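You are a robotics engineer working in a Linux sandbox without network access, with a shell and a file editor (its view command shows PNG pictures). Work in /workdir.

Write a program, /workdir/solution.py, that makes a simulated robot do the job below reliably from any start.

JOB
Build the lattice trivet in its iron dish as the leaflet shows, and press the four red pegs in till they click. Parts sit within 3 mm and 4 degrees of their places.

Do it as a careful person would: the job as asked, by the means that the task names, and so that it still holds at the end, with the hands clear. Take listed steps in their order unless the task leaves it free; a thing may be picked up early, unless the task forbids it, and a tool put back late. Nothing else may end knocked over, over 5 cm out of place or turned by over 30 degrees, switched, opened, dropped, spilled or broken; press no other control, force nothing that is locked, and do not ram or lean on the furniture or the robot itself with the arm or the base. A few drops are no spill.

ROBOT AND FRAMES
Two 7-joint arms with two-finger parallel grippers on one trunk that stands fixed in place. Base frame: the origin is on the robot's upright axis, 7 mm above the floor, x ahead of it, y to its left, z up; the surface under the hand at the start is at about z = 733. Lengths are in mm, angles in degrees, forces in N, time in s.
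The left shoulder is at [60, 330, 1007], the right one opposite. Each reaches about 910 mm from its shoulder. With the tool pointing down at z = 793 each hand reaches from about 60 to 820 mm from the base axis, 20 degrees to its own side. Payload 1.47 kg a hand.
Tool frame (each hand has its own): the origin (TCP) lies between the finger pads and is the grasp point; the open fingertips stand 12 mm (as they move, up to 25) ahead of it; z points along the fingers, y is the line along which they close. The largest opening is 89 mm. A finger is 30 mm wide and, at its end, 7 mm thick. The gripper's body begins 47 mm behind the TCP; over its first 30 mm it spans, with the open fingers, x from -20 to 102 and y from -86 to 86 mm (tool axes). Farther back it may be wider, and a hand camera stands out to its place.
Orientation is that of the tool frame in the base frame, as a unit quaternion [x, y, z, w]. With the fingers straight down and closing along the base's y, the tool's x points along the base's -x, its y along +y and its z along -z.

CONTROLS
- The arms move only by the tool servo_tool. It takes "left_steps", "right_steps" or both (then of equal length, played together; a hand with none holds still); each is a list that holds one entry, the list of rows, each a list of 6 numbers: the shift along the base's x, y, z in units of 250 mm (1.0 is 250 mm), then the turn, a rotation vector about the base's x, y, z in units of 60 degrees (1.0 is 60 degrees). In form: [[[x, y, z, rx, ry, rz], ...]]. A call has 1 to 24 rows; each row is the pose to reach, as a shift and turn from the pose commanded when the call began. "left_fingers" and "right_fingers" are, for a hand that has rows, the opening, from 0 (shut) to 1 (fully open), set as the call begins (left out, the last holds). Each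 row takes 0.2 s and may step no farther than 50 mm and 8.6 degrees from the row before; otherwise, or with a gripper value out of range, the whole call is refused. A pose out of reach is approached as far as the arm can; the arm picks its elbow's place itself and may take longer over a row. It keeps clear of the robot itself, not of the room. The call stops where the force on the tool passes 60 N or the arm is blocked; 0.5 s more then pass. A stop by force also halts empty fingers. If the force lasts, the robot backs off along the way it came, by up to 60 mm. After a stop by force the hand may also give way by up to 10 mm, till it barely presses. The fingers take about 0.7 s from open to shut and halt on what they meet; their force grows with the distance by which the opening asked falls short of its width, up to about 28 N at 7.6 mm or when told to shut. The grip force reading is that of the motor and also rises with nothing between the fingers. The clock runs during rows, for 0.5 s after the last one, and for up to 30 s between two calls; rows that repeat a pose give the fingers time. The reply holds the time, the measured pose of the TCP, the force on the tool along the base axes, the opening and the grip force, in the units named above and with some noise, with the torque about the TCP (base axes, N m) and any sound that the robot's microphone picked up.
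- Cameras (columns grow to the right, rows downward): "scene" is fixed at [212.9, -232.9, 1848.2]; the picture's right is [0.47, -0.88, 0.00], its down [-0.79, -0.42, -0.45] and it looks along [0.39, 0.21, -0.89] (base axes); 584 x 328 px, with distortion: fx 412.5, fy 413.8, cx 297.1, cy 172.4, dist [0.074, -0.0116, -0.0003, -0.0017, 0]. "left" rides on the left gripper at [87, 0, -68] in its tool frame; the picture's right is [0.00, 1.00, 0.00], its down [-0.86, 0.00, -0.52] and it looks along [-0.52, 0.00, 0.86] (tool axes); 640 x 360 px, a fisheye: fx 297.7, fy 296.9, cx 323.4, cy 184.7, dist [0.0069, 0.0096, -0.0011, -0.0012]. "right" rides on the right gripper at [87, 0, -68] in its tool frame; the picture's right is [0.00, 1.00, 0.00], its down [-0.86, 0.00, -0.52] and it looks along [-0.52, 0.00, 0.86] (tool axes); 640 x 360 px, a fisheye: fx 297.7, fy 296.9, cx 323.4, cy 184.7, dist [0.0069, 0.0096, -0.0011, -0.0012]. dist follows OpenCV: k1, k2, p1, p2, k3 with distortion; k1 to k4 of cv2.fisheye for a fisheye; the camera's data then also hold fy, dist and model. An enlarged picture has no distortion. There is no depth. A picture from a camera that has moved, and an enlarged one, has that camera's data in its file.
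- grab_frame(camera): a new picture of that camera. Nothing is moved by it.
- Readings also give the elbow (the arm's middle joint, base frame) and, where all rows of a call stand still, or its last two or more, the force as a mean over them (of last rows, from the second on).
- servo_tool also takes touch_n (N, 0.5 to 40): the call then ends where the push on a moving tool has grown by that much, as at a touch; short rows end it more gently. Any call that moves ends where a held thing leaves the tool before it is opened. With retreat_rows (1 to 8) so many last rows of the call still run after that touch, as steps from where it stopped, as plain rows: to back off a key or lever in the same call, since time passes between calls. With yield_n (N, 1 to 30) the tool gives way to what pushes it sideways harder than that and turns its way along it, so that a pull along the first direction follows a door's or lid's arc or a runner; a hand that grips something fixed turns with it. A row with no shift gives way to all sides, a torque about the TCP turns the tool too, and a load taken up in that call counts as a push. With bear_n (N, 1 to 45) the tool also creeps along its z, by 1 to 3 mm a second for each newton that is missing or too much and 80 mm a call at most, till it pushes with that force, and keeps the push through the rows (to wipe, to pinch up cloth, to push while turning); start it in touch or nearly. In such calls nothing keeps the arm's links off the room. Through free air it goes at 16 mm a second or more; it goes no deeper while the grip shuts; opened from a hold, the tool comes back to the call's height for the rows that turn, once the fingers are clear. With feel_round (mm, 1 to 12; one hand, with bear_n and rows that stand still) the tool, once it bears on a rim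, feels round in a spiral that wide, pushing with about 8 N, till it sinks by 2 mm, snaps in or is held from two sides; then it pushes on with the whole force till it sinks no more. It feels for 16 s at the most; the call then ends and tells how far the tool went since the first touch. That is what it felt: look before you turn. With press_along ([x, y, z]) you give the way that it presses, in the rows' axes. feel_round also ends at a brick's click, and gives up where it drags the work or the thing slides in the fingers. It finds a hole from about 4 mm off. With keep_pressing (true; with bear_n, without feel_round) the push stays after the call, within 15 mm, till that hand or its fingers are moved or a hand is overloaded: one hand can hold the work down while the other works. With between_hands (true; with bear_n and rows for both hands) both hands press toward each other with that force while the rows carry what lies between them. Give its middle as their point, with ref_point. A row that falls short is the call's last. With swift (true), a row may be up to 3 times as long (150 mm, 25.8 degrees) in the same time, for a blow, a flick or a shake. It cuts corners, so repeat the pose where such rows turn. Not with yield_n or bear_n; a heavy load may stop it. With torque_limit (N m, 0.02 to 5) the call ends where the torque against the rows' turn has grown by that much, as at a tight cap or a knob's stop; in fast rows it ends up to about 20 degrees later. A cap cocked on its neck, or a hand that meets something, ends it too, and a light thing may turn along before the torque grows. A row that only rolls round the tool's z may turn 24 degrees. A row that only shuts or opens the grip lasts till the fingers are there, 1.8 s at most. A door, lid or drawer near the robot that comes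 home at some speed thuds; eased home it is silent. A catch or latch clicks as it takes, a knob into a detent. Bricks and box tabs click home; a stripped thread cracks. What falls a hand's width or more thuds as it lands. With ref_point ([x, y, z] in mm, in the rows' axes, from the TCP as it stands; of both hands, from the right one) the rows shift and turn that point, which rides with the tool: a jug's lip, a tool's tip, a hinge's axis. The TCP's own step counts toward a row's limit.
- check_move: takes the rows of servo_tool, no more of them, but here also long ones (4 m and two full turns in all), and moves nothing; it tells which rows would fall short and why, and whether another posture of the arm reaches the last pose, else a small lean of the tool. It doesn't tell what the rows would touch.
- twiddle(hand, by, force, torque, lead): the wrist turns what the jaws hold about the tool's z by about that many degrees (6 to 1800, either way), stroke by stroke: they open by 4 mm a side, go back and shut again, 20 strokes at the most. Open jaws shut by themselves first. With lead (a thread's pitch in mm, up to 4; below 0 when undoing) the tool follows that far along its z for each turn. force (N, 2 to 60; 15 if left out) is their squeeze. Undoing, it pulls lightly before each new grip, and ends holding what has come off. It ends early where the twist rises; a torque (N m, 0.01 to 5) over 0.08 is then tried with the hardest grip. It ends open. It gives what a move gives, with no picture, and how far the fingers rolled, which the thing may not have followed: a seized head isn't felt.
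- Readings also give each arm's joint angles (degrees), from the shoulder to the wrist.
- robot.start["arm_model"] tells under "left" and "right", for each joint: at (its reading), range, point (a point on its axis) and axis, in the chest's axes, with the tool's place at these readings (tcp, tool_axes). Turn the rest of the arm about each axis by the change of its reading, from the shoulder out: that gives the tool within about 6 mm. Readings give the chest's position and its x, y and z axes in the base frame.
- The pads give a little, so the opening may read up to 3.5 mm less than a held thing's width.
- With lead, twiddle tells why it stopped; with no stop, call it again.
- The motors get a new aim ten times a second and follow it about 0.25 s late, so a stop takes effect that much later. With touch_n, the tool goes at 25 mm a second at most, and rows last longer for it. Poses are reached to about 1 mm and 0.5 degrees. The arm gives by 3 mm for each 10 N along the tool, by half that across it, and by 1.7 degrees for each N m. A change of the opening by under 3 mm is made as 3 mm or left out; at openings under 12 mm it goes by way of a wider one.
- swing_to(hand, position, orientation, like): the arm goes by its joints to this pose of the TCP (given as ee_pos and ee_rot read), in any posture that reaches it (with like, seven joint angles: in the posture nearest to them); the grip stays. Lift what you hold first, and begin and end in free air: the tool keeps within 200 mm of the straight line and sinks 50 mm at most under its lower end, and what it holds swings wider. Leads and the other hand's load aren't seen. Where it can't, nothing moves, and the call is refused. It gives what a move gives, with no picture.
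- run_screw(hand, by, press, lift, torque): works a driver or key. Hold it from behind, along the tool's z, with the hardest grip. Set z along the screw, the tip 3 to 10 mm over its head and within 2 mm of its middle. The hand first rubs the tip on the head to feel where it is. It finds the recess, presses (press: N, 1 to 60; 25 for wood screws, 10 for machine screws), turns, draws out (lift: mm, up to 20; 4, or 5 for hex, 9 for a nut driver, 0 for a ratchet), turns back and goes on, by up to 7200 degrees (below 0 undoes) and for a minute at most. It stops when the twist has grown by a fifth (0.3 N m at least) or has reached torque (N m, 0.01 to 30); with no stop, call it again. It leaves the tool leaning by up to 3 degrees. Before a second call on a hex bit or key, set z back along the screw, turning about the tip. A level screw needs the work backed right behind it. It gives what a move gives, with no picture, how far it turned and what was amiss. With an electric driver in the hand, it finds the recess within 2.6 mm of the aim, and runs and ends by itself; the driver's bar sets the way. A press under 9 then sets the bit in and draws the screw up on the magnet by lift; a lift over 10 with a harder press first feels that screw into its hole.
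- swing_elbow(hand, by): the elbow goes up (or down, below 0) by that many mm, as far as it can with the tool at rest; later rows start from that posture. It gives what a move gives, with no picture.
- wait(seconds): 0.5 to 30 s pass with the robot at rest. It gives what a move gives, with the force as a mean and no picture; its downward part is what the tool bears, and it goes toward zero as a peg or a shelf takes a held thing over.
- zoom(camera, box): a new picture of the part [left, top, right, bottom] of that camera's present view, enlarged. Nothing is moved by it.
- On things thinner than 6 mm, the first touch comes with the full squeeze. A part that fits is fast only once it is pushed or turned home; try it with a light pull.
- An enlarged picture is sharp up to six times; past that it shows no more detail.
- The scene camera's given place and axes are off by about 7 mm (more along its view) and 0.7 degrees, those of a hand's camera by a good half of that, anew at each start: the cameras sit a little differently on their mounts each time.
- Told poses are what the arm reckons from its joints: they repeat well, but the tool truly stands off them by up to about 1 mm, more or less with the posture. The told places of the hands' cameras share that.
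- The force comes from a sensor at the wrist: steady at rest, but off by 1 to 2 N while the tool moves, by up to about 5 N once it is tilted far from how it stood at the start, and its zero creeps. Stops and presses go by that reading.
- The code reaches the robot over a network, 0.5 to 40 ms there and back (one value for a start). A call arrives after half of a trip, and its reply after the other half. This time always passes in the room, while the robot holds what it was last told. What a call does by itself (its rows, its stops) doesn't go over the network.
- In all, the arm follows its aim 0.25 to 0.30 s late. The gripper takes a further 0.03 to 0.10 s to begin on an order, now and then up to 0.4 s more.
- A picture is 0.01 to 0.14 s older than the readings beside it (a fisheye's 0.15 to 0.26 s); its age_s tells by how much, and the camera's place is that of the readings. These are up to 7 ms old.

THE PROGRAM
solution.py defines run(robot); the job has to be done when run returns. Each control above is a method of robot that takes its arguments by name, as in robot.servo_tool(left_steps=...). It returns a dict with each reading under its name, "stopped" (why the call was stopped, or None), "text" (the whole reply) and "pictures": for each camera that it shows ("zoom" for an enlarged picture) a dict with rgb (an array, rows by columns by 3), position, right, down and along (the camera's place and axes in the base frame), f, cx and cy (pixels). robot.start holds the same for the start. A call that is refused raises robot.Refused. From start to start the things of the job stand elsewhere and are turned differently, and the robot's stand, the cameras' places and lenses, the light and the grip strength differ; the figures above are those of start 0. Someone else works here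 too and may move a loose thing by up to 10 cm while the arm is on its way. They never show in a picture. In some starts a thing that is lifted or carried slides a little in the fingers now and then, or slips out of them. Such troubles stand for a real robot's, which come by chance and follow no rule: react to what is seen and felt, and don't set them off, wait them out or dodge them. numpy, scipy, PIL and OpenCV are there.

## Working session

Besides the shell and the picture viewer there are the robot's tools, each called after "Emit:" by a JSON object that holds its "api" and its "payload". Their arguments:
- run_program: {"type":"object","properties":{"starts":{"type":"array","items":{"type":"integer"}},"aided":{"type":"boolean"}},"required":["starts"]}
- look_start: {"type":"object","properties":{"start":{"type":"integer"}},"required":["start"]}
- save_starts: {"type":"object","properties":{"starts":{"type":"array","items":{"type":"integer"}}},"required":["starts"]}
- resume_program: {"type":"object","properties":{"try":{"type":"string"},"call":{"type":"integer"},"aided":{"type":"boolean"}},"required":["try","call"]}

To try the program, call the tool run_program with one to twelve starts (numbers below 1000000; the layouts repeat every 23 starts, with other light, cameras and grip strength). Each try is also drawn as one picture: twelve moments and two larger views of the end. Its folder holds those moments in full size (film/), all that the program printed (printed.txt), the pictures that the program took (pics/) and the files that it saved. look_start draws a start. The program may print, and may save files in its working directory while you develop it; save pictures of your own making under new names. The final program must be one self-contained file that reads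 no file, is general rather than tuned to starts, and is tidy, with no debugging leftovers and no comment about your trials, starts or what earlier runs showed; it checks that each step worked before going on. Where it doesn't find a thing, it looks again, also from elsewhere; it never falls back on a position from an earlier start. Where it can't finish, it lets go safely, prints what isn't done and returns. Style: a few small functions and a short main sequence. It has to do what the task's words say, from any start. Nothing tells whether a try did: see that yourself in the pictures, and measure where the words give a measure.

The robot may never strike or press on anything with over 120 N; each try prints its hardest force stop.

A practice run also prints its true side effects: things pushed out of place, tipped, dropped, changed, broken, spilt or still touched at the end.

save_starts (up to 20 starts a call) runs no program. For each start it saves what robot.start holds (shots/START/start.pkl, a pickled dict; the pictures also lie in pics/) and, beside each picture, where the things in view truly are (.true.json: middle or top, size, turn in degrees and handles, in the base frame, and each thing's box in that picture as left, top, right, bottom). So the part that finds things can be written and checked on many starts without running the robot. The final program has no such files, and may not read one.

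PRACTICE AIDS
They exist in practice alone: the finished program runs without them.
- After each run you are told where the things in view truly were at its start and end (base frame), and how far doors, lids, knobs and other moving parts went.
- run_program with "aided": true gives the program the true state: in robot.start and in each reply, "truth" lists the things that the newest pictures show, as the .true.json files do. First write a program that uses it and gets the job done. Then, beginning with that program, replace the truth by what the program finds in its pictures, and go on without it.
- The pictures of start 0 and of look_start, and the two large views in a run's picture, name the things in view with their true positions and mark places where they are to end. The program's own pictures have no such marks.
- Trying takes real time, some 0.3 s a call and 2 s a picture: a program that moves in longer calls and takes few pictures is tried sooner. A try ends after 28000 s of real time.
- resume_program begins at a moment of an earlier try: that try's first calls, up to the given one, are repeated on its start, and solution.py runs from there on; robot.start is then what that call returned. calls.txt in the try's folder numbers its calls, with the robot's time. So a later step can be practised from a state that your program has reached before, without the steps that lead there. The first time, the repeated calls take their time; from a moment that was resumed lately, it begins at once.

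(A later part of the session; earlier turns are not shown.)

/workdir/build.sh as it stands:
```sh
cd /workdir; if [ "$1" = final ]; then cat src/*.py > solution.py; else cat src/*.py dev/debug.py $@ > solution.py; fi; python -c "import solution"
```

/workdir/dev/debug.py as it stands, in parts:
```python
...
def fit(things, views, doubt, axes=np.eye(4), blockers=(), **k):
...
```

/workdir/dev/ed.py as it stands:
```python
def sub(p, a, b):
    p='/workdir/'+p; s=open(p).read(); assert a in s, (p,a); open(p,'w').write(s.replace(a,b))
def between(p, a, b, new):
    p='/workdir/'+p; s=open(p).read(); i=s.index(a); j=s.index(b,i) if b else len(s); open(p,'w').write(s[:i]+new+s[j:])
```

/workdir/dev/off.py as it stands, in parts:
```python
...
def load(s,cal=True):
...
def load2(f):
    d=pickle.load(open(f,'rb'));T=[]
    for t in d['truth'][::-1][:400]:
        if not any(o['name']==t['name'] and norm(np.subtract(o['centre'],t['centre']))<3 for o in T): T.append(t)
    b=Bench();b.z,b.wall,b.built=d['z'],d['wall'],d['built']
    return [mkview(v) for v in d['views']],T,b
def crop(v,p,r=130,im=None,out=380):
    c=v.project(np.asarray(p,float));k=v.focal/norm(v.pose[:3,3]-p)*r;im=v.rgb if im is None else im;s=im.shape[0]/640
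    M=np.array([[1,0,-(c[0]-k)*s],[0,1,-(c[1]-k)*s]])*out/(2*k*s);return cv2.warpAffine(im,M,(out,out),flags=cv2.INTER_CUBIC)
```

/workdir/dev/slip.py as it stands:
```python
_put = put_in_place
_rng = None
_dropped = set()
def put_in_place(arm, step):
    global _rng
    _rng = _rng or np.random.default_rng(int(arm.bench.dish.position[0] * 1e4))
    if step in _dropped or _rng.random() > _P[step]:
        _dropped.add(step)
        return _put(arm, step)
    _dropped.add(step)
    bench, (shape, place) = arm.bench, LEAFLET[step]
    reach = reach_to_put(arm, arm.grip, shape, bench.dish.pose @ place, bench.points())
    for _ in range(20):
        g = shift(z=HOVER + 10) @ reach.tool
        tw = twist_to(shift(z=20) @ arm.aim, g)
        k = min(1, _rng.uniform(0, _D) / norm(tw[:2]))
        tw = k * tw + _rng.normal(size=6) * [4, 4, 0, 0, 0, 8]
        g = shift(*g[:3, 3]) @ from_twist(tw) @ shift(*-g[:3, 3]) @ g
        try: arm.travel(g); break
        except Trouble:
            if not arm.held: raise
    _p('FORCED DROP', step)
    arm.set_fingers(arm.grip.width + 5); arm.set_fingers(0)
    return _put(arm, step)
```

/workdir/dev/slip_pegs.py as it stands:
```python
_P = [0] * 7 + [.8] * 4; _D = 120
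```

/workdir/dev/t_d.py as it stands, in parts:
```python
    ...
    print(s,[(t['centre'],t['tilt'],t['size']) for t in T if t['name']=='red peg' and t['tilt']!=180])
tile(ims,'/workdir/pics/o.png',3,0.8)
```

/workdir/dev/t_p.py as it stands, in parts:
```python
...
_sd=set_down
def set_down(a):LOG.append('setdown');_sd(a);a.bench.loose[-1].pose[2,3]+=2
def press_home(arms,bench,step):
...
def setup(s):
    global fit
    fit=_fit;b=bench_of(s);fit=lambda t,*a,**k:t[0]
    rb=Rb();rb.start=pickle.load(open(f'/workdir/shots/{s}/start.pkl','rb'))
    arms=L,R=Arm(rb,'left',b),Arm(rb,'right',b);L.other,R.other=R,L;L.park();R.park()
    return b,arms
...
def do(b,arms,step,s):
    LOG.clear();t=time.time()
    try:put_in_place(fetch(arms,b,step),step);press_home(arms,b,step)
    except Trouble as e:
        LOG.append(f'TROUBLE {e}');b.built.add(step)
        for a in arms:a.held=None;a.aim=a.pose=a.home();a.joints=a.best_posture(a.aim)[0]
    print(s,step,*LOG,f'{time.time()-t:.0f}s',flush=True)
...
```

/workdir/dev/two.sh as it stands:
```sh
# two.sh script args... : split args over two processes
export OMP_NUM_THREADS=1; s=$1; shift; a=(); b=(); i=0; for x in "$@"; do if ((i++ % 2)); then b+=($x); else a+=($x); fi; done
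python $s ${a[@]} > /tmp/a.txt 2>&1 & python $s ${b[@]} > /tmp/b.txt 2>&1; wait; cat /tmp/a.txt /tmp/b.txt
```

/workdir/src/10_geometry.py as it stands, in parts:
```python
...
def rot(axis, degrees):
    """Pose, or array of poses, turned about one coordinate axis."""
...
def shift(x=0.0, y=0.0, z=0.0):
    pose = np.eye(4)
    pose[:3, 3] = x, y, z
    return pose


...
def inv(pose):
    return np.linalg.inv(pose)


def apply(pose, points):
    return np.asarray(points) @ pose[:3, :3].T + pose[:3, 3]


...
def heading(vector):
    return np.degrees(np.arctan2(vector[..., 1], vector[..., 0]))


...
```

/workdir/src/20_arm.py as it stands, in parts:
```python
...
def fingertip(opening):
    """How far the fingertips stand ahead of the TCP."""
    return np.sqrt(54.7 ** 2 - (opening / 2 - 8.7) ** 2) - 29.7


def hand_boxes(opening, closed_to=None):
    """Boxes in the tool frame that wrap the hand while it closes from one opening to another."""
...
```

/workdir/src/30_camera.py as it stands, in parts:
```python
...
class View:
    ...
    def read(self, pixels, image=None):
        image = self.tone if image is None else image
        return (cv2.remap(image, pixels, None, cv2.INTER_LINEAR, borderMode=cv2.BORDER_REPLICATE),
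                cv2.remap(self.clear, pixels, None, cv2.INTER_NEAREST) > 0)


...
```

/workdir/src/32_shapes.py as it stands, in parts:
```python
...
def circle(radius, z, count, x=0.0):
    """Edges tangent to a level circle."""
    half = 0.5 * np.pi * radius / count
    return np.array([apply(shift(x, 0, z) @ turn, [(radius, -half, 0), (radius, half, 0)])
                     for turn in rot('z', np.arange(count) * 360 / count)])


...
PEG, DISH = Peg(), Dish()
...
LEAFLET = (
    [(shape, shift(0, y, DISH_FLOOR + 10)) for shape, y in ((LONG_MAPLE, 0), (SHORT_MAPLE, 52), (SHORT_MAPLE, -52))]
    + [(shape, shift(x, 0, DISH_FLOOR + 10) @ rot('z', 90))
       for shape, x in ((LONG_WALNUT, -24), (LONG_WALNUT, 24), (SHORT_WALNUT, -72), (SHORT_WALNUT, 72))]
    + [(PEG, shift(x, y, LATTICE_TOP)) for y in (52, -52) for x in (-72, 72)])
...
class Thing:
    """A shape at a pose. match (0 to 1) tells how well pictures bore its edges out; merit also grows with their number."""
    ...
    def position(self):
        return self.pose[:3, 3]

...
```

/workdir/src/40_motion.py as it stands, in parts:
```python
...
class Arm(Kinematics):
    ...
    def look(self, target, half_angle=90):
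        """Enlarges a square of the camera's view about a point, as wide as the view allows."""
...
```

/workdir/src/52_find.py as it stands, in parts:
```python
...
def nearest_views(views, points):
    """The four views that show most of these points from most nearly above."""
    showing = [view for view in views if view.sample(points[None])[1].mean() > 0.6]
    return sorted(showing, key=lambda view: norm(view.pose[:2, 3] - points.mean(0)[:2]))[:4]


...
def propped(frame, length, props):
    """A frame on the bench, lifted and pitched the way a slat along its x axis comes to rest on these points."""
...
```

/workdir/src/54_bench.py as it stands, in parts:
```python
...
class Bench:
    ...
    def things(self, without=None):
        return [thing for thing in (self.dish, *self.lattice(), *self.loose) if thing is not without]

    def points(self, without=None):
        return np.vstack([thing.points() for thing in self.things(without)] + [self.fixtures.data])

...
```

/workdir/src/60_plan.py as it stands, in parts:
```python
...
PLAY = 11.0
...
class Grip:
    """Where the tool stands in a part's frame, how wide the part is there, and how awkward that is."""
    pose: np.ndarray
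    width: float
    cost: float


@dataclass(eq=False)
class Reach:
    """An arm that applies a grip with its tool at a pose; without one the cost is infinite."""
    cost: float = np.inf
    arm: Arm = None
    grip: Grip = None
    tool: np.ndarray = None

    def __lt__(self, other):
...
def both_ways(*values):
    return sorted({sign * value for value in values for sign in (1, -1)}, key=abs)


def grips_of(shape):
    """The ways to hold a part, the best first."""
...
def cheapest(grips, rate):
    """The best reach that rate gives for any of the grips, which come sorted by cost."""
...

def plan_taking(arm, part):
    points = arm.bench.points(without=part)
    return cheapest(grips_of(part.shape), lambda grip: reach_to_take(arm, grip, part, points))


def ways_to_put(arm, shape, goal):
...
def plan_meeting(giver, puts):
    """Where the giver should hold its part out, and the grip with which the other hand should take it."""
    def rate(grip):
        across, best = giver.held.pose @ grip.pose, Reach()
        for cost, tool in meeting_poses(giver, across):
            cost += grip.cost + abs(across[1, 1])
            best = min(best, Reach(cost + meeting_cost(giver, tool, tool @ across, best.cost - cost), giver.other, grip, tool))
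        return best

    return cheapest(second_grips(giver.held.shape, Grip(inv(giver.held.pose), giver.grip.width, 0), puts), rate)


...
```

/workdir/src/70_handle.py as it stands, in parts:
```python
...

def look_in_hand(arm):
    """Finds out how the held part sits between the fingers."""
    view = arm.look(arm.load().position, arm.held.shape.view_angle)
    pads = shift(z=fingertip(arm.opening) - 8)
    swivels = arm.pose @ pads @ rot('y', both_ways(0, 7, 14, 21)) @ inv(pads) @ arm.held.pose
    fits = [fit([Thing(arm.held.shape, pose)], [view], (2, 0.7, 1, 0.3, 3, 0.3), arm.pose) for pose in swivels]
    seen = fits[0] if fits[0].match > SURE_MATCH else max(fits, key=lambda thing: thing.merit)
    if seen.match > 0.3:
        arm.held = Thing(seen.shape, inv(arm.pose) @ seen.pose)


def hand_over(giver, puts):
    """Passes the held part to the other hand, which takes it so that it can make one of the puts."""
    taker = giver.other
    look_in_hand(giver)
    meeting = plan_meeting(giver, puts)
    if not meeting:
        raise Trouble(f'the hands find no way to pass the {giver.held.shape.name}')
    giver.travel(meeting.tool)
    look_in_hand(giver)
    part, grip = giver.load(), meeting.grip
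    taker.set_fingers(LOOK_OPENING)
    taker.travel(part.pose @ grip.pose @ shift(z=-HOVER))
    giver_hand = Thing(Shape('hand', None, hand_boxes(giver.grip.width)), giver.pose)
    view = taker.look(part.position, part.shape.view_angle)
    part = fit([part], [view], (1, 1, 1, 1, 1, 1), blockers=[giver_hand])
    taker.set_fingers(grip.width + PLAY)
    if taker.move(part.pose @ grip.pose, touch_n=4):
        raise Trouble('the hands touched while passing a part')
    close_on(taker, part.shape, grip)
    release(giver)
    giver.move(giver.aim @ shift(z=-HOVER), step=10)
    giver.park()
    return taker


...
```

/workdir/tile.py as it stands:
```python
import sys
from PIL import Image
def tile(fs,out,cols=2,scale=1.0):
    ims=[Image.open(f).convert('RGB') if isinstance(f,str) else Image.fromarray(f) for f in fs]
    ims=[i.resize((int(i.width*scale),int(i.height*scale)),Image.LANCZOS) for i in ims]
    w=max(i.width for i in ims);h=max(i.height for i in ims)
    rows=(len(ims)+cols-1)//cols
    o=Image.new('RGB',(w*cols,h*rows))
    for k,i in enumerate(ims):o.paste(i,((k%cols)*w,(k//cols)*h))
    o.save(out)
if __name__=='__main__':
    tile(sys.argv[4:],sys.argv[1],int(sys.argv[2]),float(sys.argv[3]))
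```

```bash
cd /workdir && cat > /tmp/e.py <<'EOF'
exec(open('/workdir/dev/ed.py').read())
H='src/70_handle.py'
between(H,'def look_in_hand','def hand_over','''def look_in_hand(arm):
    """Finds out how the held part sits between the fingers; a slat may have swivelled far."""
    shape, pads = arm.held.shape, shift(z=fingertip(arm.opening) - 8)
    view = arm.look(arm.load().position, shape.view_angle)
    swivels = pads @ rot('y', [0] if shape is PEG else both_ways(0, 7, 14, 21)) @ inv(pads)
    seen = max((fit([Thing(shape, pose)], [view], (2, 0.7, 1, 0.3, 3, 0.3), arm.pose)
                for pose in arm.pose @ swivels @ arm.held.pose), key=lambda thing: thing.merit)
    if seen.match > 0.3:
        arm.held = Thing(shape, inv(arm.pose) @ seen.pose)


''')
sub('dev/t_p.py',";a.bench.loose[-1].pose[2,3]+=2","")
EOF
python /tmp/e.py; cat > dev/t_rand.py <<'EOF'
exec(open('/workdir/dev/t_p.py').read())
for seed in map(int,sys.argv[1:]):
    rng=np.random.default_rng(seed); s=seed%12; b,arms=setup(s); step=rng.integers(7) if seed<1000 else rng.integers(7,11)
    for k in range(step):
        b.built.add(k); b.loose.remove([t for t in b.loose if t.shape is LEAFLET[k][0]][0])
    sh=LEAFLET[step][0]; old=[t for t in b.loose if t.shape is sh]; b.loose=[t for t in b.loose if t not in old]
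    src=old[rng.integers(len(old))].position; k=rng.random(); p=src*k+b.dish.position*(1-k)+rng.normal(size=3)*25
    fr=shift(p[0],p[1],b.z)@rot('z',rng.uniform(0,360)); r=rng.integers(4 if sh is not PEG else 2)
    pose=propped(fr,getattr(sh,'length',12),np.vstack([t.points() for t in b.things()]))@sh.rests[r]
    b.loose.append(Thing(sh,pose)); print(seed,f'rest{r} z{pose[2,3]-b.z:.0f} yaw{heading(pose[:3,0])%180:.0f}',pose[:2,3].round(),end=' | ');do(b,arms,step,s)
EOF
timeout 560 bash dev/two.sh dev/t_rand.py $(seq 0 59) > /tmp/r.txt; wc -l /tmp/r.txt; grep -c meet /tmp/r.txt;  grep -c setdown /tmp/r.txt; grep -E "TROUBLE|JUMP|NOIK|Error" /tmp/r.txt | cut -c1-260
```

```text
60 /tmp/r.txt
50
4
2 rest3 z29 yaw82 [ 625. -354.] | 2 5 take l [ 625. -354.] c13.8 lean38 x-70 meet c8.2 1s [445.  42. 989.] lean0 l~1^268 JUMP56 r~1^180 press c2.0 6s
16 rest1 z23 yaw8 [ 744. -228.] | 4 3 take r [ 744. -228.] c4.2 lean2 x23 meet c8.1 1s [443. -26. 875.] lean45 r~1^131 JUMP39 l~4^194 press c2.0 11s
58 rest1 z8 yaw51 [ 363. -476.] | 10 3 take r [ 363. -476.] c1.5 lean0 x26 JUMP39 meet c7.8 1s [424. -87. 874.] lean45 r~4^130 JUMP53 l~4^159 press c2.0 7s
7 rest2 z10 yaw134 [ 416. -223.] | 7 6 take r [ 416. -223.] c1.8 lean0 x0 JUMP73 meet c9.1 2s [384. 127. 853.] lean30 r~3^116 l~3^170 press c2.0 8s
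23 rest2 z27 yaw127 [641.  10.] | 11 0 take l [641.  10.] c2.1 lean0 x26 meet c6.7 13s [442.  14. 903.] lean10 l~3^161 JUMP61 r~3^191 press c2.0 20s
43 rest3 z34 yaw81 [ 606. -149.] | 7 3 take r [ 606. -149.] c3.3 lean6 x29 meet c8.4 1s [369. 137. 915.] lean20 r~2^177 JUMP70 l~1^156x337 press c2.0 11s
47 rest2 z26 yaw115 [595.  53.] | 11 0 take r [595.  53.] c2.2 lean13 x3 meet c7.7 9s [439. -34. 906.] lean20 r~3^168 JUMP49 l~2^177 press c2.0 17s
59 rest3 z8 yaw58 [ 641. -334.] | 11 5 take r [ 641. -334.] c1.2 lean0 x-26 meet c7.9 1s [429.  16. 921.] lean30 r~1^177 JUMP35 l~3^194 press c2.0 7s
```

```bash
cd /workdir && timeout 570 bash dev/two.sh dev/t_rand.py $(seq 1000 1047) > /tmp/r.txt; cat /tmp/a.txt /tmp/b.txt > /tmp/r.txt; wc -l /tmp/r.txt; grep -c meet /tmp/r.txt;  grep -c setdown /tmp/r.txt; grep -E "TROUBLE|NOIK|Error" /tmp/r.txt | cut -c1-200; echo; grep -vE " z(9|11) " /tmp/r.txt | grep -v TROUBLE | cut -c1-150
```

```text
48 /tmp/r.txt
42
2
1018 rest1 z9 yaw64 [601. -51.] | 10 10 TROUBLE no hand can bring a red peg to its place 16s
1026 rest0 z11 yaw177 [703. 150.] | 6 9 TROUBLE no hand can bring a red peg to its place 24s
1040 rest1 z9 yaw119 [817. 266.] | 8 8 TROUBLE no hand can bring a red peg to its place 24s
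1045 rest1 z22 yaw17 [ 749. -189.] | 1 9 TROUBLE no hand can bring a red peg to its place 14s

1004 rest0 z18 yaw121 [678.  36.] | 8 9 take l [678.  36.] c6.1 lean0 x0 meet c5.9 5s [420.  74. 893.] lean0 l~3^161 r~3^165 press c2.0 16s
1010 rest1 z21 yaw89 [ 721. -111.] | 2 9 take r [ 721. -111.] c5.0 lean0 x20 meet c10.6 0s [474.  13. 864.] lean65 r~3^123 l~3^115 press c2.0 6s
1020 rest1 z47 yaw156 [615.  51.] | 0 10 take r [615.  51.] c7.9 lean38 x9 r~1^109 press c2.0 4s
1024 rest1 z36 yaw15 [691. -52.] | 4 9 take r [691. -52.] c5.1 lean0 x20 meet c5.9 0s [475.  13. 866.] lean45 r~2^127 l~2^120 press c2.0 6s
1030 rest0 z38 yaw70 [ 688. -199.] | 10 8 take r [ 688. -199.] c0.0 lean0 x0 meet c5.9 4s [470.   8. 907.] lean0 r~2^160 l~3^180 press c2.0 12s
1032 rest1 z37 yaw130 [602.  65.] | 0 8 take r [602.  65.] c10.0 lean60 x9 r~1^109 press c2.0 6s
1034 rest0 z38 yaw51 [ 691. -195.] | 2 9 take r [ 691. -195.] c0.0 lean0 x0 meet c11.0 0s [467.  10. 865.] lean65 r~1^121 l~3^130 press c2.0 6s
1038 rest0 z38 yaw44 [ 678. -102.] | 6 8 take r [ 678. -102.] c0.0 lean0 x0 meet c5.8 5s [460.   6. 892.] lean0 r~3^167 JUMP35 l~3^162 press c2.0 13s
1001 rest1 z38 yaw72 [628. -46.] | 5 10 take r [628. -46.] c4.1 lean23 x6 meet c4.8 3s [426.   8. 864.] lean10 r~1^117 l~2^132 press c3.0 11s
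1003 rest0 z38 yaw80 [618. -48.] | 7 8 take r [618. -48.] c0.0 lean0 x0 meet c6.2 5s [422.   6. 898.] lean10 r~3^165 l~3^164 press c2.0 15s
1009 rest1 z26 yaw39 [ 682. -161.] | 1 9 take r [ 682. -161.] c5.1 lean0 x-20 setdown r~1^96 take l [443.  75.] c4.0 lean0 x20 meet c3.9 2s [472.  47.
1013 rest0 z38 yaw86 [656. -17.] | 5 7 take l [656. -17.] c0.0 lean0 x0 meet c6.0 6s [412.  53. 907.] lean10 l~1^165 r~2^160 press c2.0 15s
1019 rest1 z22 yaw74 [599.  -5.] | 11 8 take r [599.  -5.] c6.7 lean15 x-20 meet c4.0 2s [444.  13. 870.] lean0 r~3^128 l~1^145 press c2.0 11s
1021 rest1 z37 yaw163 [ 718. -308.] | 1 7 take r [ 718. -308.] c5.1 lean0 x20 meet c5.9 0s [475.  13. 865.] lean45 r~2^128 l~2^120 press c2.0 6s
1031 rest1 z31 yaw76 [696. 126.] | 11 10 take l [696. 126.] c5.3 lean0 x20 meet c4.0 2s [452.  47. 866.] lean0 l~1^122 r~1^135 press c2.0 9s
1035 rest1 z22 yaw2 [614. -35.] | 3 7 take l [614. -35.] c4.5 lean20 x16 meet c4.0 2s [474.  49. 853.] lean0 l~3^119 r~2^129 press c2.0 9s
1037 rest0 z35 yaw92 [569. -26.] | 5 8 take l [569. -26.] c0.3 lean25 x0 meet c6.0 5s [412.  53. 907.] lean10 l~1^174 r~2^160 press c2.0 14s
1039 rest0 z39 yaw60 [577. -59.] | 7 9 take l [577. -59.] c1.1 lean0 x0 meet c6.1 5s [412.  53. 898.] lean10 l~1^160 r~2^160 press c2.0 12s
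1043 rest0 z38 yaw32 [ 667. -143.] | 11 9 take r [ 667. -143.] c0.0 lean0 x0 meet c6.6 2s [445.   8. 862.] lean45 r~2^133 l~3^121 press c2.0 9s
1047 rest1 z37 yaw97 [687. -78.] | 3 7 take r [687. -78.] c3.8 lean37 x-5 meet c5.6 3s [471.  10. 855.] lean20 r~2^126 l~3^133 press c2.0 9s
```

```bash
cd /workdir && cat > dev/t_rv.py <<'EOF'
src=open('/workdir/dev/t_rand.py').read().replace("do(b,arms,step,s)","show(b)")
ims=[]
def show(b):
    t=b.loose[-1];im=np.zeros((360,360,3),np.uint8)
    for P,c in ((b.points(without=t),0),(t.points(),1)):
        q=P-[*t.position[:2],b.z]
        for x,y,z in q[np.argsort(q[:,2])]: cv2.circle(im,(int(180-y*2.5),int(180-x*2.5)),2,(255,0,0) if c else (0,int(min(255,40+z*7)),int(min(255,z*2))),-1)
    ims.append(im)
exec(src);tile(ims,'/workdir/pics/o.png',4)
EOF
python dev/t_rv.py 1018 1026 1040 1045
```

```text
1018 rest1 z9 yaw64 [601. -51.] | 1026 rest0 z11 yaw177 [703. 150.] | 1040 rest1 z9 yaw119 [817. 266.] | 1045 rest1 z22 yaw17 [ 749. -189.] | 
```

View /workdir/pics/o.png

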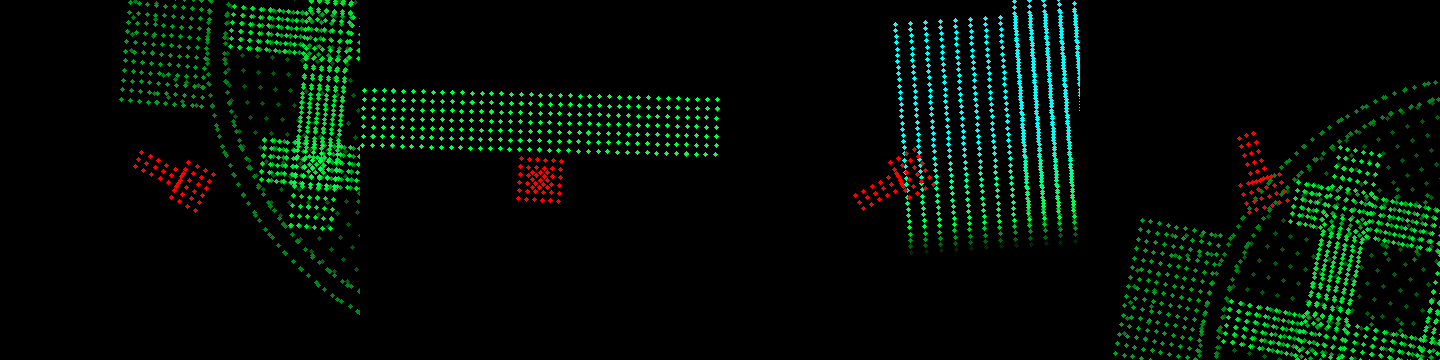

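```bash
cd /workdir && grep -n "PLAY" src/*.py | cut -c1-140; cat > /tmp/e.py <<'EOF'
exec(open('/workdir/dev/ed.py').read())
import re
P='src/60_plan.py'; H='src/70_handle.py'
for f in (P,H):
    s=open('/workdir/'+f).read(); s=re.sub(r'(\w+)\.width \+ PLAY',r'\1.opening',s); open('/workdir/'+f,'w').write(s)
sub(P,'''    width: float
    cost: float

''','''    width: float
    cost: float = 0.0
    play: float = PLAY

    @property
    def opening(self):
        return self.width + self.play

    def boxes(self):
        return hand_boxes(self.opening, self.width)

''')
sub(P,'hand_boxes(grip.opening, grip.width)','grip.boxes()')
sub(P,'hand_boxes(first.opening, first.width)','first.boxes()')
sub(P,'giver.grip.width, 0)','giver.grip.width)')
sub(P,'''def plan_taking(arm, part):
    points = arm.bench.points(without=part)
    return cheapest(grips_of(part.shape), lambda''','''def plan_taking(arm, part):
    """How this arm can get hold of a part at all, if need be with the fingers barely wider than it."""
    points, grips = arm.bench.points(without=part), grips_of(part.shape)
    grips += [Grip(grip.pose, grip.width, grip.cost + grips[-1].cost, 4) for grip in grips]
    return cheapest(grips, lambda''')
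EOF
python /tmp/e.py; OMP_NUM_THREADS=1 python dev/t_rand.py 1018 1026 1045 | cut -c1-200; bash build.sh dev/slip.py dev/slip_pegs.py
```

```text
src/60_plan.py:3:PLAY = 11.0
src/60_plan.py:76:    boxes = hand_boxes(grip.width + PLAY, grip.width)
src/60_plan.py:138:    first_hand = np.vstack([fill(bounds, 5) for bounds in hand_boxes(first.width + PLAY, first.width)])
src/60_plan.py:141:        if hand_gap(inv(first.pose) @ grip.pose, hand_boxes(grip.width + PLAY, grip.width), first_hand) > 2:
src/70_handle.py:22:        arm.set_fingers(max(arm.opening, grip.width) + PLAY)
src/70_handle.py:29:    arm.set_fingers(arm.grip.width + PLAY)
src/70_handle.py:54:    arm.set_fingers(reach.grip.width + PLAY)
src/70_handle.py:91:    taker.set_fingers(grip.width + PLAY)
1018 rest1 z9 yaw64 [601. -51.] | 10 10 take r [601. -51.] c10.3 lean0 x-20 setdown r~1^82 take r [463.  95.] c3.8 lean0 x-20 meet c5.0 1s [468.  15. 874.] lean20 r~1^127 l~1^174 press c2.0 13s
1026 rest0 z11 yaw177 [703. 150.] | 6 9 TROUBLE no hand can bring a red peg to its place 32s
1045 rest1 z22 yaw17 [ 749. -189.] | 1 9 TROUBLE no hand can bring a red peg to its place 14s
```

Emit:
{"api": "run_program", "payload": {"starts": [46,47,48,49,51,53], "aided": true}}

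```text
start 46: the program ran to its end; ended at 1601 s after 882 calls; force stops 0; side effects: none; picture: runs/025_start46/film.png
truly, at the start (base frame, mm): short maple slat middle [532.0, 251.0, 743.0], turned -74.0 degrees; long maple slat middle [633.0, 277.0, 743.0], turned -85.0 degrees; short maple slat middle [431.0, 119.0, 743.0], turned -106.0 degrees; short walnut slat middle [641.0, -288.0, 743.0], turned -68.0 degrees; long walnut slat middle [450.0, -263.0, 743.0], turned -50.0 degrees; long walnut slat middle [714.0, -324.0, 743.0], turned -82.0 degrees; short walnut slat middle [890.0, -340.0, 743.0], turned 117.0 degrees; red peg middle [574.0, 303.0, 747.0], turned -122.0 degrees; red peg middle [759.0, 404.0, 747.0], turned 171.0 degrees; red peg middle [781.0, 337.0, 747.0], turned -30.0 degrees; red peg middle [403.0, -16.0, 747.0], turned 129.0 degrees; trivet dish middle [667.0, -25.0, 741.0], turned -85.0 degrees; peg block middle [700.0, 269.0, 751.0], turned -85.0 degrees; setting wheel middle [507.0, 483.0, 738.0], turned -85.0 degrees
truly, at the end (base frame, mm): short maple slat middle [719.0, -20.0, 750.0], turned -85.0 degrees; long maple slat middle [668.0, -24.0, 750.0], turned -85.0 degrees; short maple slat middle [616.0, -29.0, 750.0], turned -85.0 degrees; short walnut slat middle [674.0, -96.0, 750.0], turned 5.0 degrees; long walnut slat middle [670.0, -48.0, 750.0], turned 5.0 degrees; long walnut slat middle [665.0, 0.0, 750.0], turned -174.0 degrees; short walnut slat middle [661.0, 47.0, 750.0], turned -174.0 degrees; red peg middle [622.0, -101.0, 757.0], turned 52.0 degrees; red peg middle [609.0, 42.0, 757.0], turned -16.0 degrees; red peg middle [726.0, -92.0, 757.0], turned -41.0 degrees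; red peg middle [592.0, -79.0, 747.0], turned 136.0 degrees; thumb nut middle [499.0, 539.0, 739.0], turned -85.0 degrees; setting wheel middle [507.0, 483.0, 738.0], turned -85.0 degrees; thumb nut middle [494.0, 595.0, 739.0], turned -85.0 degrees; mill crank middle [571.0, 506.0, 749.0], turned -85.0 degrees; burr spindle middle [561.0, 616.0, 798.0], turned -85.0 degrees
Not done: red peg.

start 47: the program ran to its end; ended at 1979 s after 1144 calls; force stops 0; side effects: none; picture: runs/025_start47/film.png
truly, at the start (base frame, mm): short maple slat middle [595.0, 42.0, 757.0], turned 85.0 degrees; long maple slat middle [693.0, 10.0, 757.0], turned -100.0 degrees; short maple slat middle [492.0, -19.0, 757.0], turned -103.0 degrees; short walnut slat middle [532.0, -583.0, 757.0], turned -78.0 degrees; long walnut slat middle [386.0, -443.0, 757.0], turned -38.0 degrees; long walnut slat middle [750.0, -592.0, 757.0], turned 23.0 degrees; short walnut slat middle [627.0, -591.0, 757.0], turned -101.0 degrees; red peg middle [874.0, -11.0, 762.0], turned 164.0 degrees; red peg middle [638.0, 87.0, 762.0], turned 140.0 degrees; red peg middle [866.0, 16.0, 762.0], turned -144.0 degrees; red peg middle [468.0, -194.0, 762.0], turned 149.0 degrees; thumb nut middle [692.0, 414.0, 754.0], turned -101.0 degrees; thumb nut middle [703.0, 468.0, 754.0], turned -101.0 degrees; thumb nut middle [681.0, 359.0, 754.0], turned -101.0 degrees; trivet dish middle [670.0, -285.0, 756.0], turned -101.0 degrees; thumb nut middle [670.0, 304.0, 754.0], turned -101.0 degrees
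truly, at the end (base frame, mm): short maple slat middle [721.0, -295.0, 764.0], turned 79.0 degrees; long maple slat middle [670.0, -285.0, 764.0], turned -101.0 degrees; short maple slat middle [620.0, -274.0, 764.0], turned -101.0 degrees; short walnut slat middle [656.0, -355.0, 764.0], turned -11.0 degrees; long walnut slat middle [666.0, -308.0, 764.0], turned -12.0 degrees; long walnut slat middle [675.0, -261.0, 764.0], turned -12.0 degrees; short walnut slat middle [685.0, -214.0, 764.0], turned -12.0 degrees; red peg middle [707.0, -365.0, 771.0], turned 95.0 degrees; red peg middle [690.0, -338.0, 763.0], turned 177.0 degrees; red peg middle [633.0, -204.0, 771.0], turned 59.0 degrees; red peg middle [605.0, -345.0, 771.0], turned -113.0 degrees; thumb nut middle [692.0, 414.0, 754.0], turned -101.0 degrees; thumb nut middle [703.0, 468.0, 754.0], turned -101.0 degrees; thumb nut middle [681.0, 359.0, 754.0], turned -101.0 degrees; thumb nut middle [670.0, 304.0, 754.0], turned -101.0 degrees; trivet dish middle [670.0, -285.0, 756.0], turned -101.0 degrees
Not done: red peg.
[1143 t1979] END judge 103.8 mm 1.0 deg pegs z [0.8 0.8 0.8 0.8]

start 48: the program ran to its end; ended at 2252 s after 1283 calls; force stops 0; side effects: none; picture: runs/025_start48/film.png
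truly, at the start (base frame, mm): short maple slat middle [434.0, -243.0, 753.0], turned -80.0 degrees; long maple slat middle [433.0, 134.0, 753.0], turned 84.0 degrees; short maple slat middle [655.0, 104.0, 753.0], turned -101.0 degrees; short walnut slat middle [505.0, -487.0, 753.0], turned -118.0 degrees; long walnut slat middle [422.0, -374.0, 753.0], turned 176.0 degrees; long walnut slat middle [714.0, -521.0, 753.0], turned -75.0 degrees; short walnut slat middle [601.0, -466.0, 753.0], turned -99.0 degrees; red peg middle [600.0, 205.0, 758.0], turned 91.0 degrees; red peg middle [802.0, 202.0, 758.0], turned 86.0 degrees; red peg middle [792.0, 23.0, 758.0], turned 94.0 degrees; red peg middle [612.0, -2.0, 758.0], turned 74.0 degrees; thumb nut middle [614.0, 480.0, 750.0], turned -96.0 degrees; thumb nut middle [620.0, 536.0, 750.0], turned -96.0 degrees; thumb nut middle [607.0, 425.0, 750.0], turned -96.0 degrees; thumb nut middle [601.0, 369.0, 750.0], turned -96.0 degrees; burr spindle middle [677.0, 432.0, 809.0], turned -96.0 degrees
truly, at the end (base frame, mm): short maple slat middle [599.0, -212.0, 760.0], turned -96.0 degrees; long maple slat middle [651.0, -218.0, 760.0], turned 84.0 degrees; short maple slat middle [703.0, -223.0, 760.0], turned -96.0 degrees; short walnut slat middle [643.0, -289.0, 760.0], turned 173.0 degrees; long walnut slat middle [654.0, -194.0, 760.0], turned 174.0 degrees; long walnut slat middle [648.0, -241.0, 760.0], turned -7.0 degrees; short walnut slat middle [659.0, -146.0, 760.0], turned -7.0 degrees; red peg middle [591.0, -283.0, 768.0], turned -6.0 degrees; red peg middle [607.0, -140.0, 768.0], turned 95.0 degrees; red peg middle [632.0, -215.0, 759.0], turned 164.0 degrees; red peg middle [601.0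, -230.0, 779.0], turned 158.0 degrees; thumb nut middle [614.0, 480.0, 750.0], turned -96.0 degrees; thumb nut middle [607.0, 425.0, 750.0], turned -96.0 degrees; thumb nut middle [620.0, 536.0, 750.0], turned -96.0 degrees; thumb nut middle [601.0, 369.0, 750.0], turned -96.0 degrees; burr spindle middle [677.0, 432.0, 809.0], turned -96.0 degrees
Not done: red peg, red peg.

start 49: the program ran to its end; ended at 2154 s after 1101 calls; force stops 0; side effects: none; picture: runs/025_start49/film.png
truly, at the start (base frame, mm): short maple slat middle [417.0, 64.0, 746.0], turned 18.0 degrees; long maple slat middle [620.0, 158.0, 746.0], turned -95.0 degrees; short maple slat middle [443.0, -105.0, 746.0], turned 127.0 degrees; short walnut slat middle [702.0, -420.0, 746.0], turned 97.0 degrees; long walnut slat middle [416.0, -454.0, 746.0], turned -107.0 degrees; long walnut slat middle [591.0, -459.0, 746.0], turned -93.0 degrees; short walnut slat middle [533.0, -409.0, 746.0], turned -89.0 degrees; red peg middle [677.0, 54.0, 751.0], turned 72.0 degrees; red peg middle [492.0, 178.0, 751.0], turned -143.0 degrees; red peg middle [528.0, 90.0, 751.0], turned -169.0 degrees; red peg middle [775.0, 29.0, 751.0], turned 20.0 degrees; trivet dish middle [654.0, -158.0, 745.0], turned -94.0 degrees; peg block middle [737.0, 127.0, 747.0], turned -94.0 degrees; setting wheel middle [582.0, 370.0, 741.0], turned -94.0 degrees; mill crank middle [649.0, 381.0, 753.0], turned -94.0 degrees
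truly, at the end (base frame, mm): short maple slat middle [606.0, -138.0, 753.0], turned 80.0 degrees; long maple slat middle [657.0, -147.0, 753.0], turned -100.0 degrees; short maple slat middle [708.0, -156.0, 753.0], turned -100.0 degrees; short walnut slat middle [645.0, -218.0, 753.0], turned 170.0 degrees; long walnut slat middle [653.0, -171.0, 753.0], turned 170.0 degrees; long walnut slat middle [661.0, -123.0, 753.0], turned 170.0 degrees; short walnut slat middle [670.0, -72.0, 759.0], turned -10.0 degrees; red peg middle [594.0, -210.0, 760.0], turned 20.0 degrees; red peg middle [563.0, -173.0, 752.0], turned -69.0 degrees; red peg middle [481.0, 71.0, 751.0], turned 123.0 degrees; red peg middle [645.0, -105.0, 758.0], turned -130.0 degrees; thumb nut middle [589.0, 482.0, 743.0], turned -94.0 degrees; thumb nut middle [584.0, 427.0, 743.0], turned -94.0 degrees; thumb nut middle [593.0, 538.0, 743.0], turned -94.0 degrees; thumb nut middle [597.0, 594.0, 743.0], turned -94.0 degrees; setting wheel middle [582.0, 370.0, 741.0], turned -94.0 degrees
Not done: red peg, red peg, red peg.

start 51: the program ran to its end; ended at 1570 s after 875 calls; force stops 0; side effects: none; picture: runs/025_start51/film.png
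truly, at the start (base frame, mm): short maple slat middle [359.0, 205.0, 758.0], turned 120.0 degrees; long maple slat middle [637.0, 210.0, 758.0], turned -89.0 degrees; short maple slat middle [568.0, 184.0, 758.0], turned 79.0 degrees; short walnut slat middle [690.0, -424.0, 758.0], turned -113.0 degrees; long walnut slat middle [441.0, -421.0, 758.0], turned 34.0 degrees; long walnut slat middle [645.0, -293.0, 758.0], turned 12.0 degrees; short walnut slat middle [422.0, -195.0, 758.0], turned 71.0 degrees; red peg middle [658.0, 116.0, 763.0], turned 137.0 degrees; red peg middle [454.0, 19.0, 763.0], turned -166.0 degrees; red peg middle [858.0, 172.0, 763.0], turned -152.0 degrees; red peg middle [879.0, 144.0, 763.0], turned 58.0 degrees; trivet dish middle [651.0, -80.0, 757.0], turned -89.0 degrees; leaflet middle [895.0, -140.0, 881.0], turned -91.0 degrees; peg block middle [707.0, 211.0, 766.0], turned -89.0 degrees; setting wheel middle [530.0, 438.0, 753.0], turned -89.0 degrees; mill crank middle [596.0, 457.0, 765.0], turned -89.0 degrees
truly, at the end (base frame, mm): short maple slat middle [598.0, -81.0, 765.0], turned 90.0 degrees; long maple slat middle [650.0, -80.0, 765.0], turned -90.0 degrees; short maple slat middle [702.0, -80.0, 765.0], turned 90.0 degrees; short walnut slat middle [650.0, -9.0, 765.0], turned -179.0 degrees; long walnut slat middle [650.0, -57.0, 765.0], turned 0.0 degrees; long walnut slat middle [650.0, -104.0, 765.0], turned 0.0 degrees; short walnut slat middle [650.0, -152.0, 765.0], turned 1.0 degrees; red peg middle [553.0, -79.0, 764.0], turned -141.0 degrees; red peg middle [598.0, -153.0, 773.0], turned 30.0 degrees; red peg middle [702.0, -152.0, 772.0], turned 92.0 degrees; red peg middle [597.0, -9.0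, 773.0], turned 61.0 degrees; thumb nut middle [527.0, 495.0, 755.0], turned -89.0 degrees; thumb nut middle [526.0, 551.0, 755.0], turned -89.0 degrees; setting wheel middle [530.0, 438.0, 753.0], turned -89.0 degrees; thumb nut middle [525.0, 607.0, 755.0], turned -89.0 degrees; burr spindle middle [594.0, 568.0, 814.0], turned -89.0 degrees
Not done: red peg.

start 53: the program ran to its end; ended at 1858 s after 919 calls; force stops 0; side effects: none; picture: runs/025_start53/film.png
truly, at the start (base frame, mm): short maple slat middle [461.0, 195.0, 747.0], turned -105.0 degrees; long maple slat middle [624.0, 177.0, 747.0], turned -92.0 degrees; short maple slat middle [545.0, 322.0, 747.0], turned 173.0 degrees; short walnut slat middle [434.0, -390.0, 747.0], turned 77.0 degrees; long walnut slat middle [531.0, -420.0, 747.0], turned -72.0 degrees; long walnut slat middle [715.0, -447.0, 747.0], turned 119.0 degrees; short walnut slat middle [399.0, -211.0, 747.0], turned 29.0 degrees; red peg middle [737.0, 178.0, 751.0], turned -163.0 degrees; red peg middle [530.0, 64.0, 751.0], turned -121.0 degrees; red peg middle [374.0, 1.0, 751.0], turned -11.0 degrees; red peg middle [518.0, 166.0, 751.0], turned -153.0 degrees; setting wheel middle [528.0, 410.0, 742.0], turned -92.0 degrees; mill crank middle [594.0, 425.0, 753.0], turned -92.0 degrees; thumb nut middle [527.0, 467.0, 743.0], turned -92.0 degrees; peg block middle [693.0, 175.0, 748.0], turned -92.0 degrees; bean hopper middle [706.0, 405.0, 768.0], turned -92.0 degrees
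truly, at the end (base frame, mm): short maple slat middle [673.0, -111.0, 754.0], turned -89.0 degrees; long maple slat middle [621.0, -112.0, 754.0], turned -89.0 degrees; short maple slat middle [569.0, -112.0, 754.0], turned 91.0 degrees; short walnut slat middle [620.0, -40.0, 754.0], turned 1.0 degrees; long walnut slat middle [621.0, -135.0, 754.0], turned -179.0 degrees; long walnut slat middle [621.0, -87.0, 754.0], turned 1.0 degrees; short walnut slat middle [622.0, -183.0, 754.0], turned 1.0 degrees; red peg middle [359.0, 41.0, 746.0], turned 150.0 degrees; red peg middle [569.0, -184.0, 761.0], turned -16.0 degrees; red peg middle [403.0, 106.0, 751.0], turned -168.0 degrees; red peg middle [535.0, -64.0, 753.0], turned -4.0 degrees; thumb nut middle [527.0, 467.0, 743.0], turned -92.0 degrees; thumb nut middle [529.0, 523.0, 743.0], turned -92.0 degrees; thumb nut middle [531.0, 579.0, 743.0], turned -92.0 degrees; setting wheel middle [528.0, 410.0, 742.0], turned -92.0 degrees; burr spindle middle [597.0, 536.0, 802.0], turned -92.0 degrees
Not done: red peg, red peg, red peg.
```

```bash
cd /workdir && cat > dev/sb.sh <<'EOF'
cd /workdir; for d in "$@"; do echo -n "== $d: "; grep -E "FORCED|TROUBLE|^Done|^Not done|Error" $d/log.txt | cut -c1-100 | sed 's/TROUBLE //; s/ t[0-9]*\]/]/; s/FORCED DROP/DROP/; s/no hand can bring a red peg to its place/noplan/; s/the .* slipped out of the .* hand/slip/' | tr '\n' '|'; echo; done
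EOF
bash dev/sb.sh runs/025_*; cat > dev/t_pv.py <<'EOF'
exec(open('/workdir/dev/off.py').read())
ims=[]
for d in sys.argv[1:]:
    f=max(glob.glob(d+'/survey*.pkl'),key=lambda f:int(f.split('survey')[-1][:-4]))
    views,T,b=load2(f); D=[o for o in T if o['name'].endswith('dish')][0]; p=np.array(D['centre'])
    v=nearest_views(views,p[None])[0]; ims.append(crop(v,p,135,out=420))
    F=shift(*p[:2],b.z)@rot('z',D['yaw'])
    print(f,[(*apply(inv(F),o['centre']).round().astype(int).tolist(),o.get('tilt')) for o in T if 'red peg' in o['name'] and o.get('tilt',0)>5])
tile(ims,'/workdir/pics/o.png',3)
EOF
python dev/t_pv.py runs/025_*
```

```text
== runs/025_start46: [5] the right arm has no clear way to [ 381. -324. 1049.]|[293] DROP 7|[295] slip|[443] DROP 8|[445] slip|[612] noplan|[678] noplan|[746] noplan|[812] noplan|[878] noplan|Not done: red peg.|
== runs/025_start47: [214] the long walnut slat does not go into its place|[347] the right hand got no proper hold of the short walnut slat|[471] DROP 7|[473] slip|[615] DROP 8|[617] slip|[760] DROP 9|[762] slip|[876] noplan|[942] noplan|[1008] noplan|[1074] noplan|[1140] noplan|Not done: red peg.|
== runs/025_start48: [82] slip|[215] slip|[338] slip|[523] slip|[664] DROP 7|[666] slip|[813] DROP 8|[815] slip|[961] DROP 9|[963] slip|[1042] noplan|[1121] noplan|[1200] noplan|[1279] noplan|Not done: red peg, red peg.|
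== runs/025_start49: [282] DROP 7|[284] slip|[403] the red peg does not go into its place|[478] the red peg is no longer where it was|[652] the red peg does not go into its place|[779] the red peg is not in its place|[897] the red peg does not go into its place|[1021] the red peg does not go into its place|[1097] the red peg is no longer where it was|Not done: red peg, red peg, red peg.|
== runs/025_start51: [286] DROP 7|[288] slip|[433] DROP 8|[435] slip|[607] noplan|[673] noplan|[739] noplan|[805] noplan|[871] noplan|Not done: red peg.|
== runs/025_start53: [290] DROP 7|[292] slip|[467] the red peg does not go into its place|[592] the red peg does not go into its place|[716] the red peg does not go into its place|[791] the red peg is no longer where it was|[910] the red peg does not go into its place|Not done: red peg, red peg, red peg.|
runs/025_start46/survey8.pkl [(47, -79, 14, 69)]
runs/025_start47/survey11.pkl [(48, 30, 14, 92)]
runs/025_start48/survey12.pkl [(19, -47, 36, 92), (0, -19, 16, 82)]
runs/025_start49/survey9.pkl [(-40, -18, 22, 126), (40, -89, 16, 92), (-38, -21, 22, 127), (44, -90, 16, 92), (-143, -221, 160, 90), (-54, -240, 65, 178), (-55, -242, 15, 180)]
runs/025_start51/survey8.pkl [(-2, -97, 15, 92)]
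runs/025_start53/survey7.pkl [(-48, -86, 17, 92), (-384, 118, 15, 180)]
```

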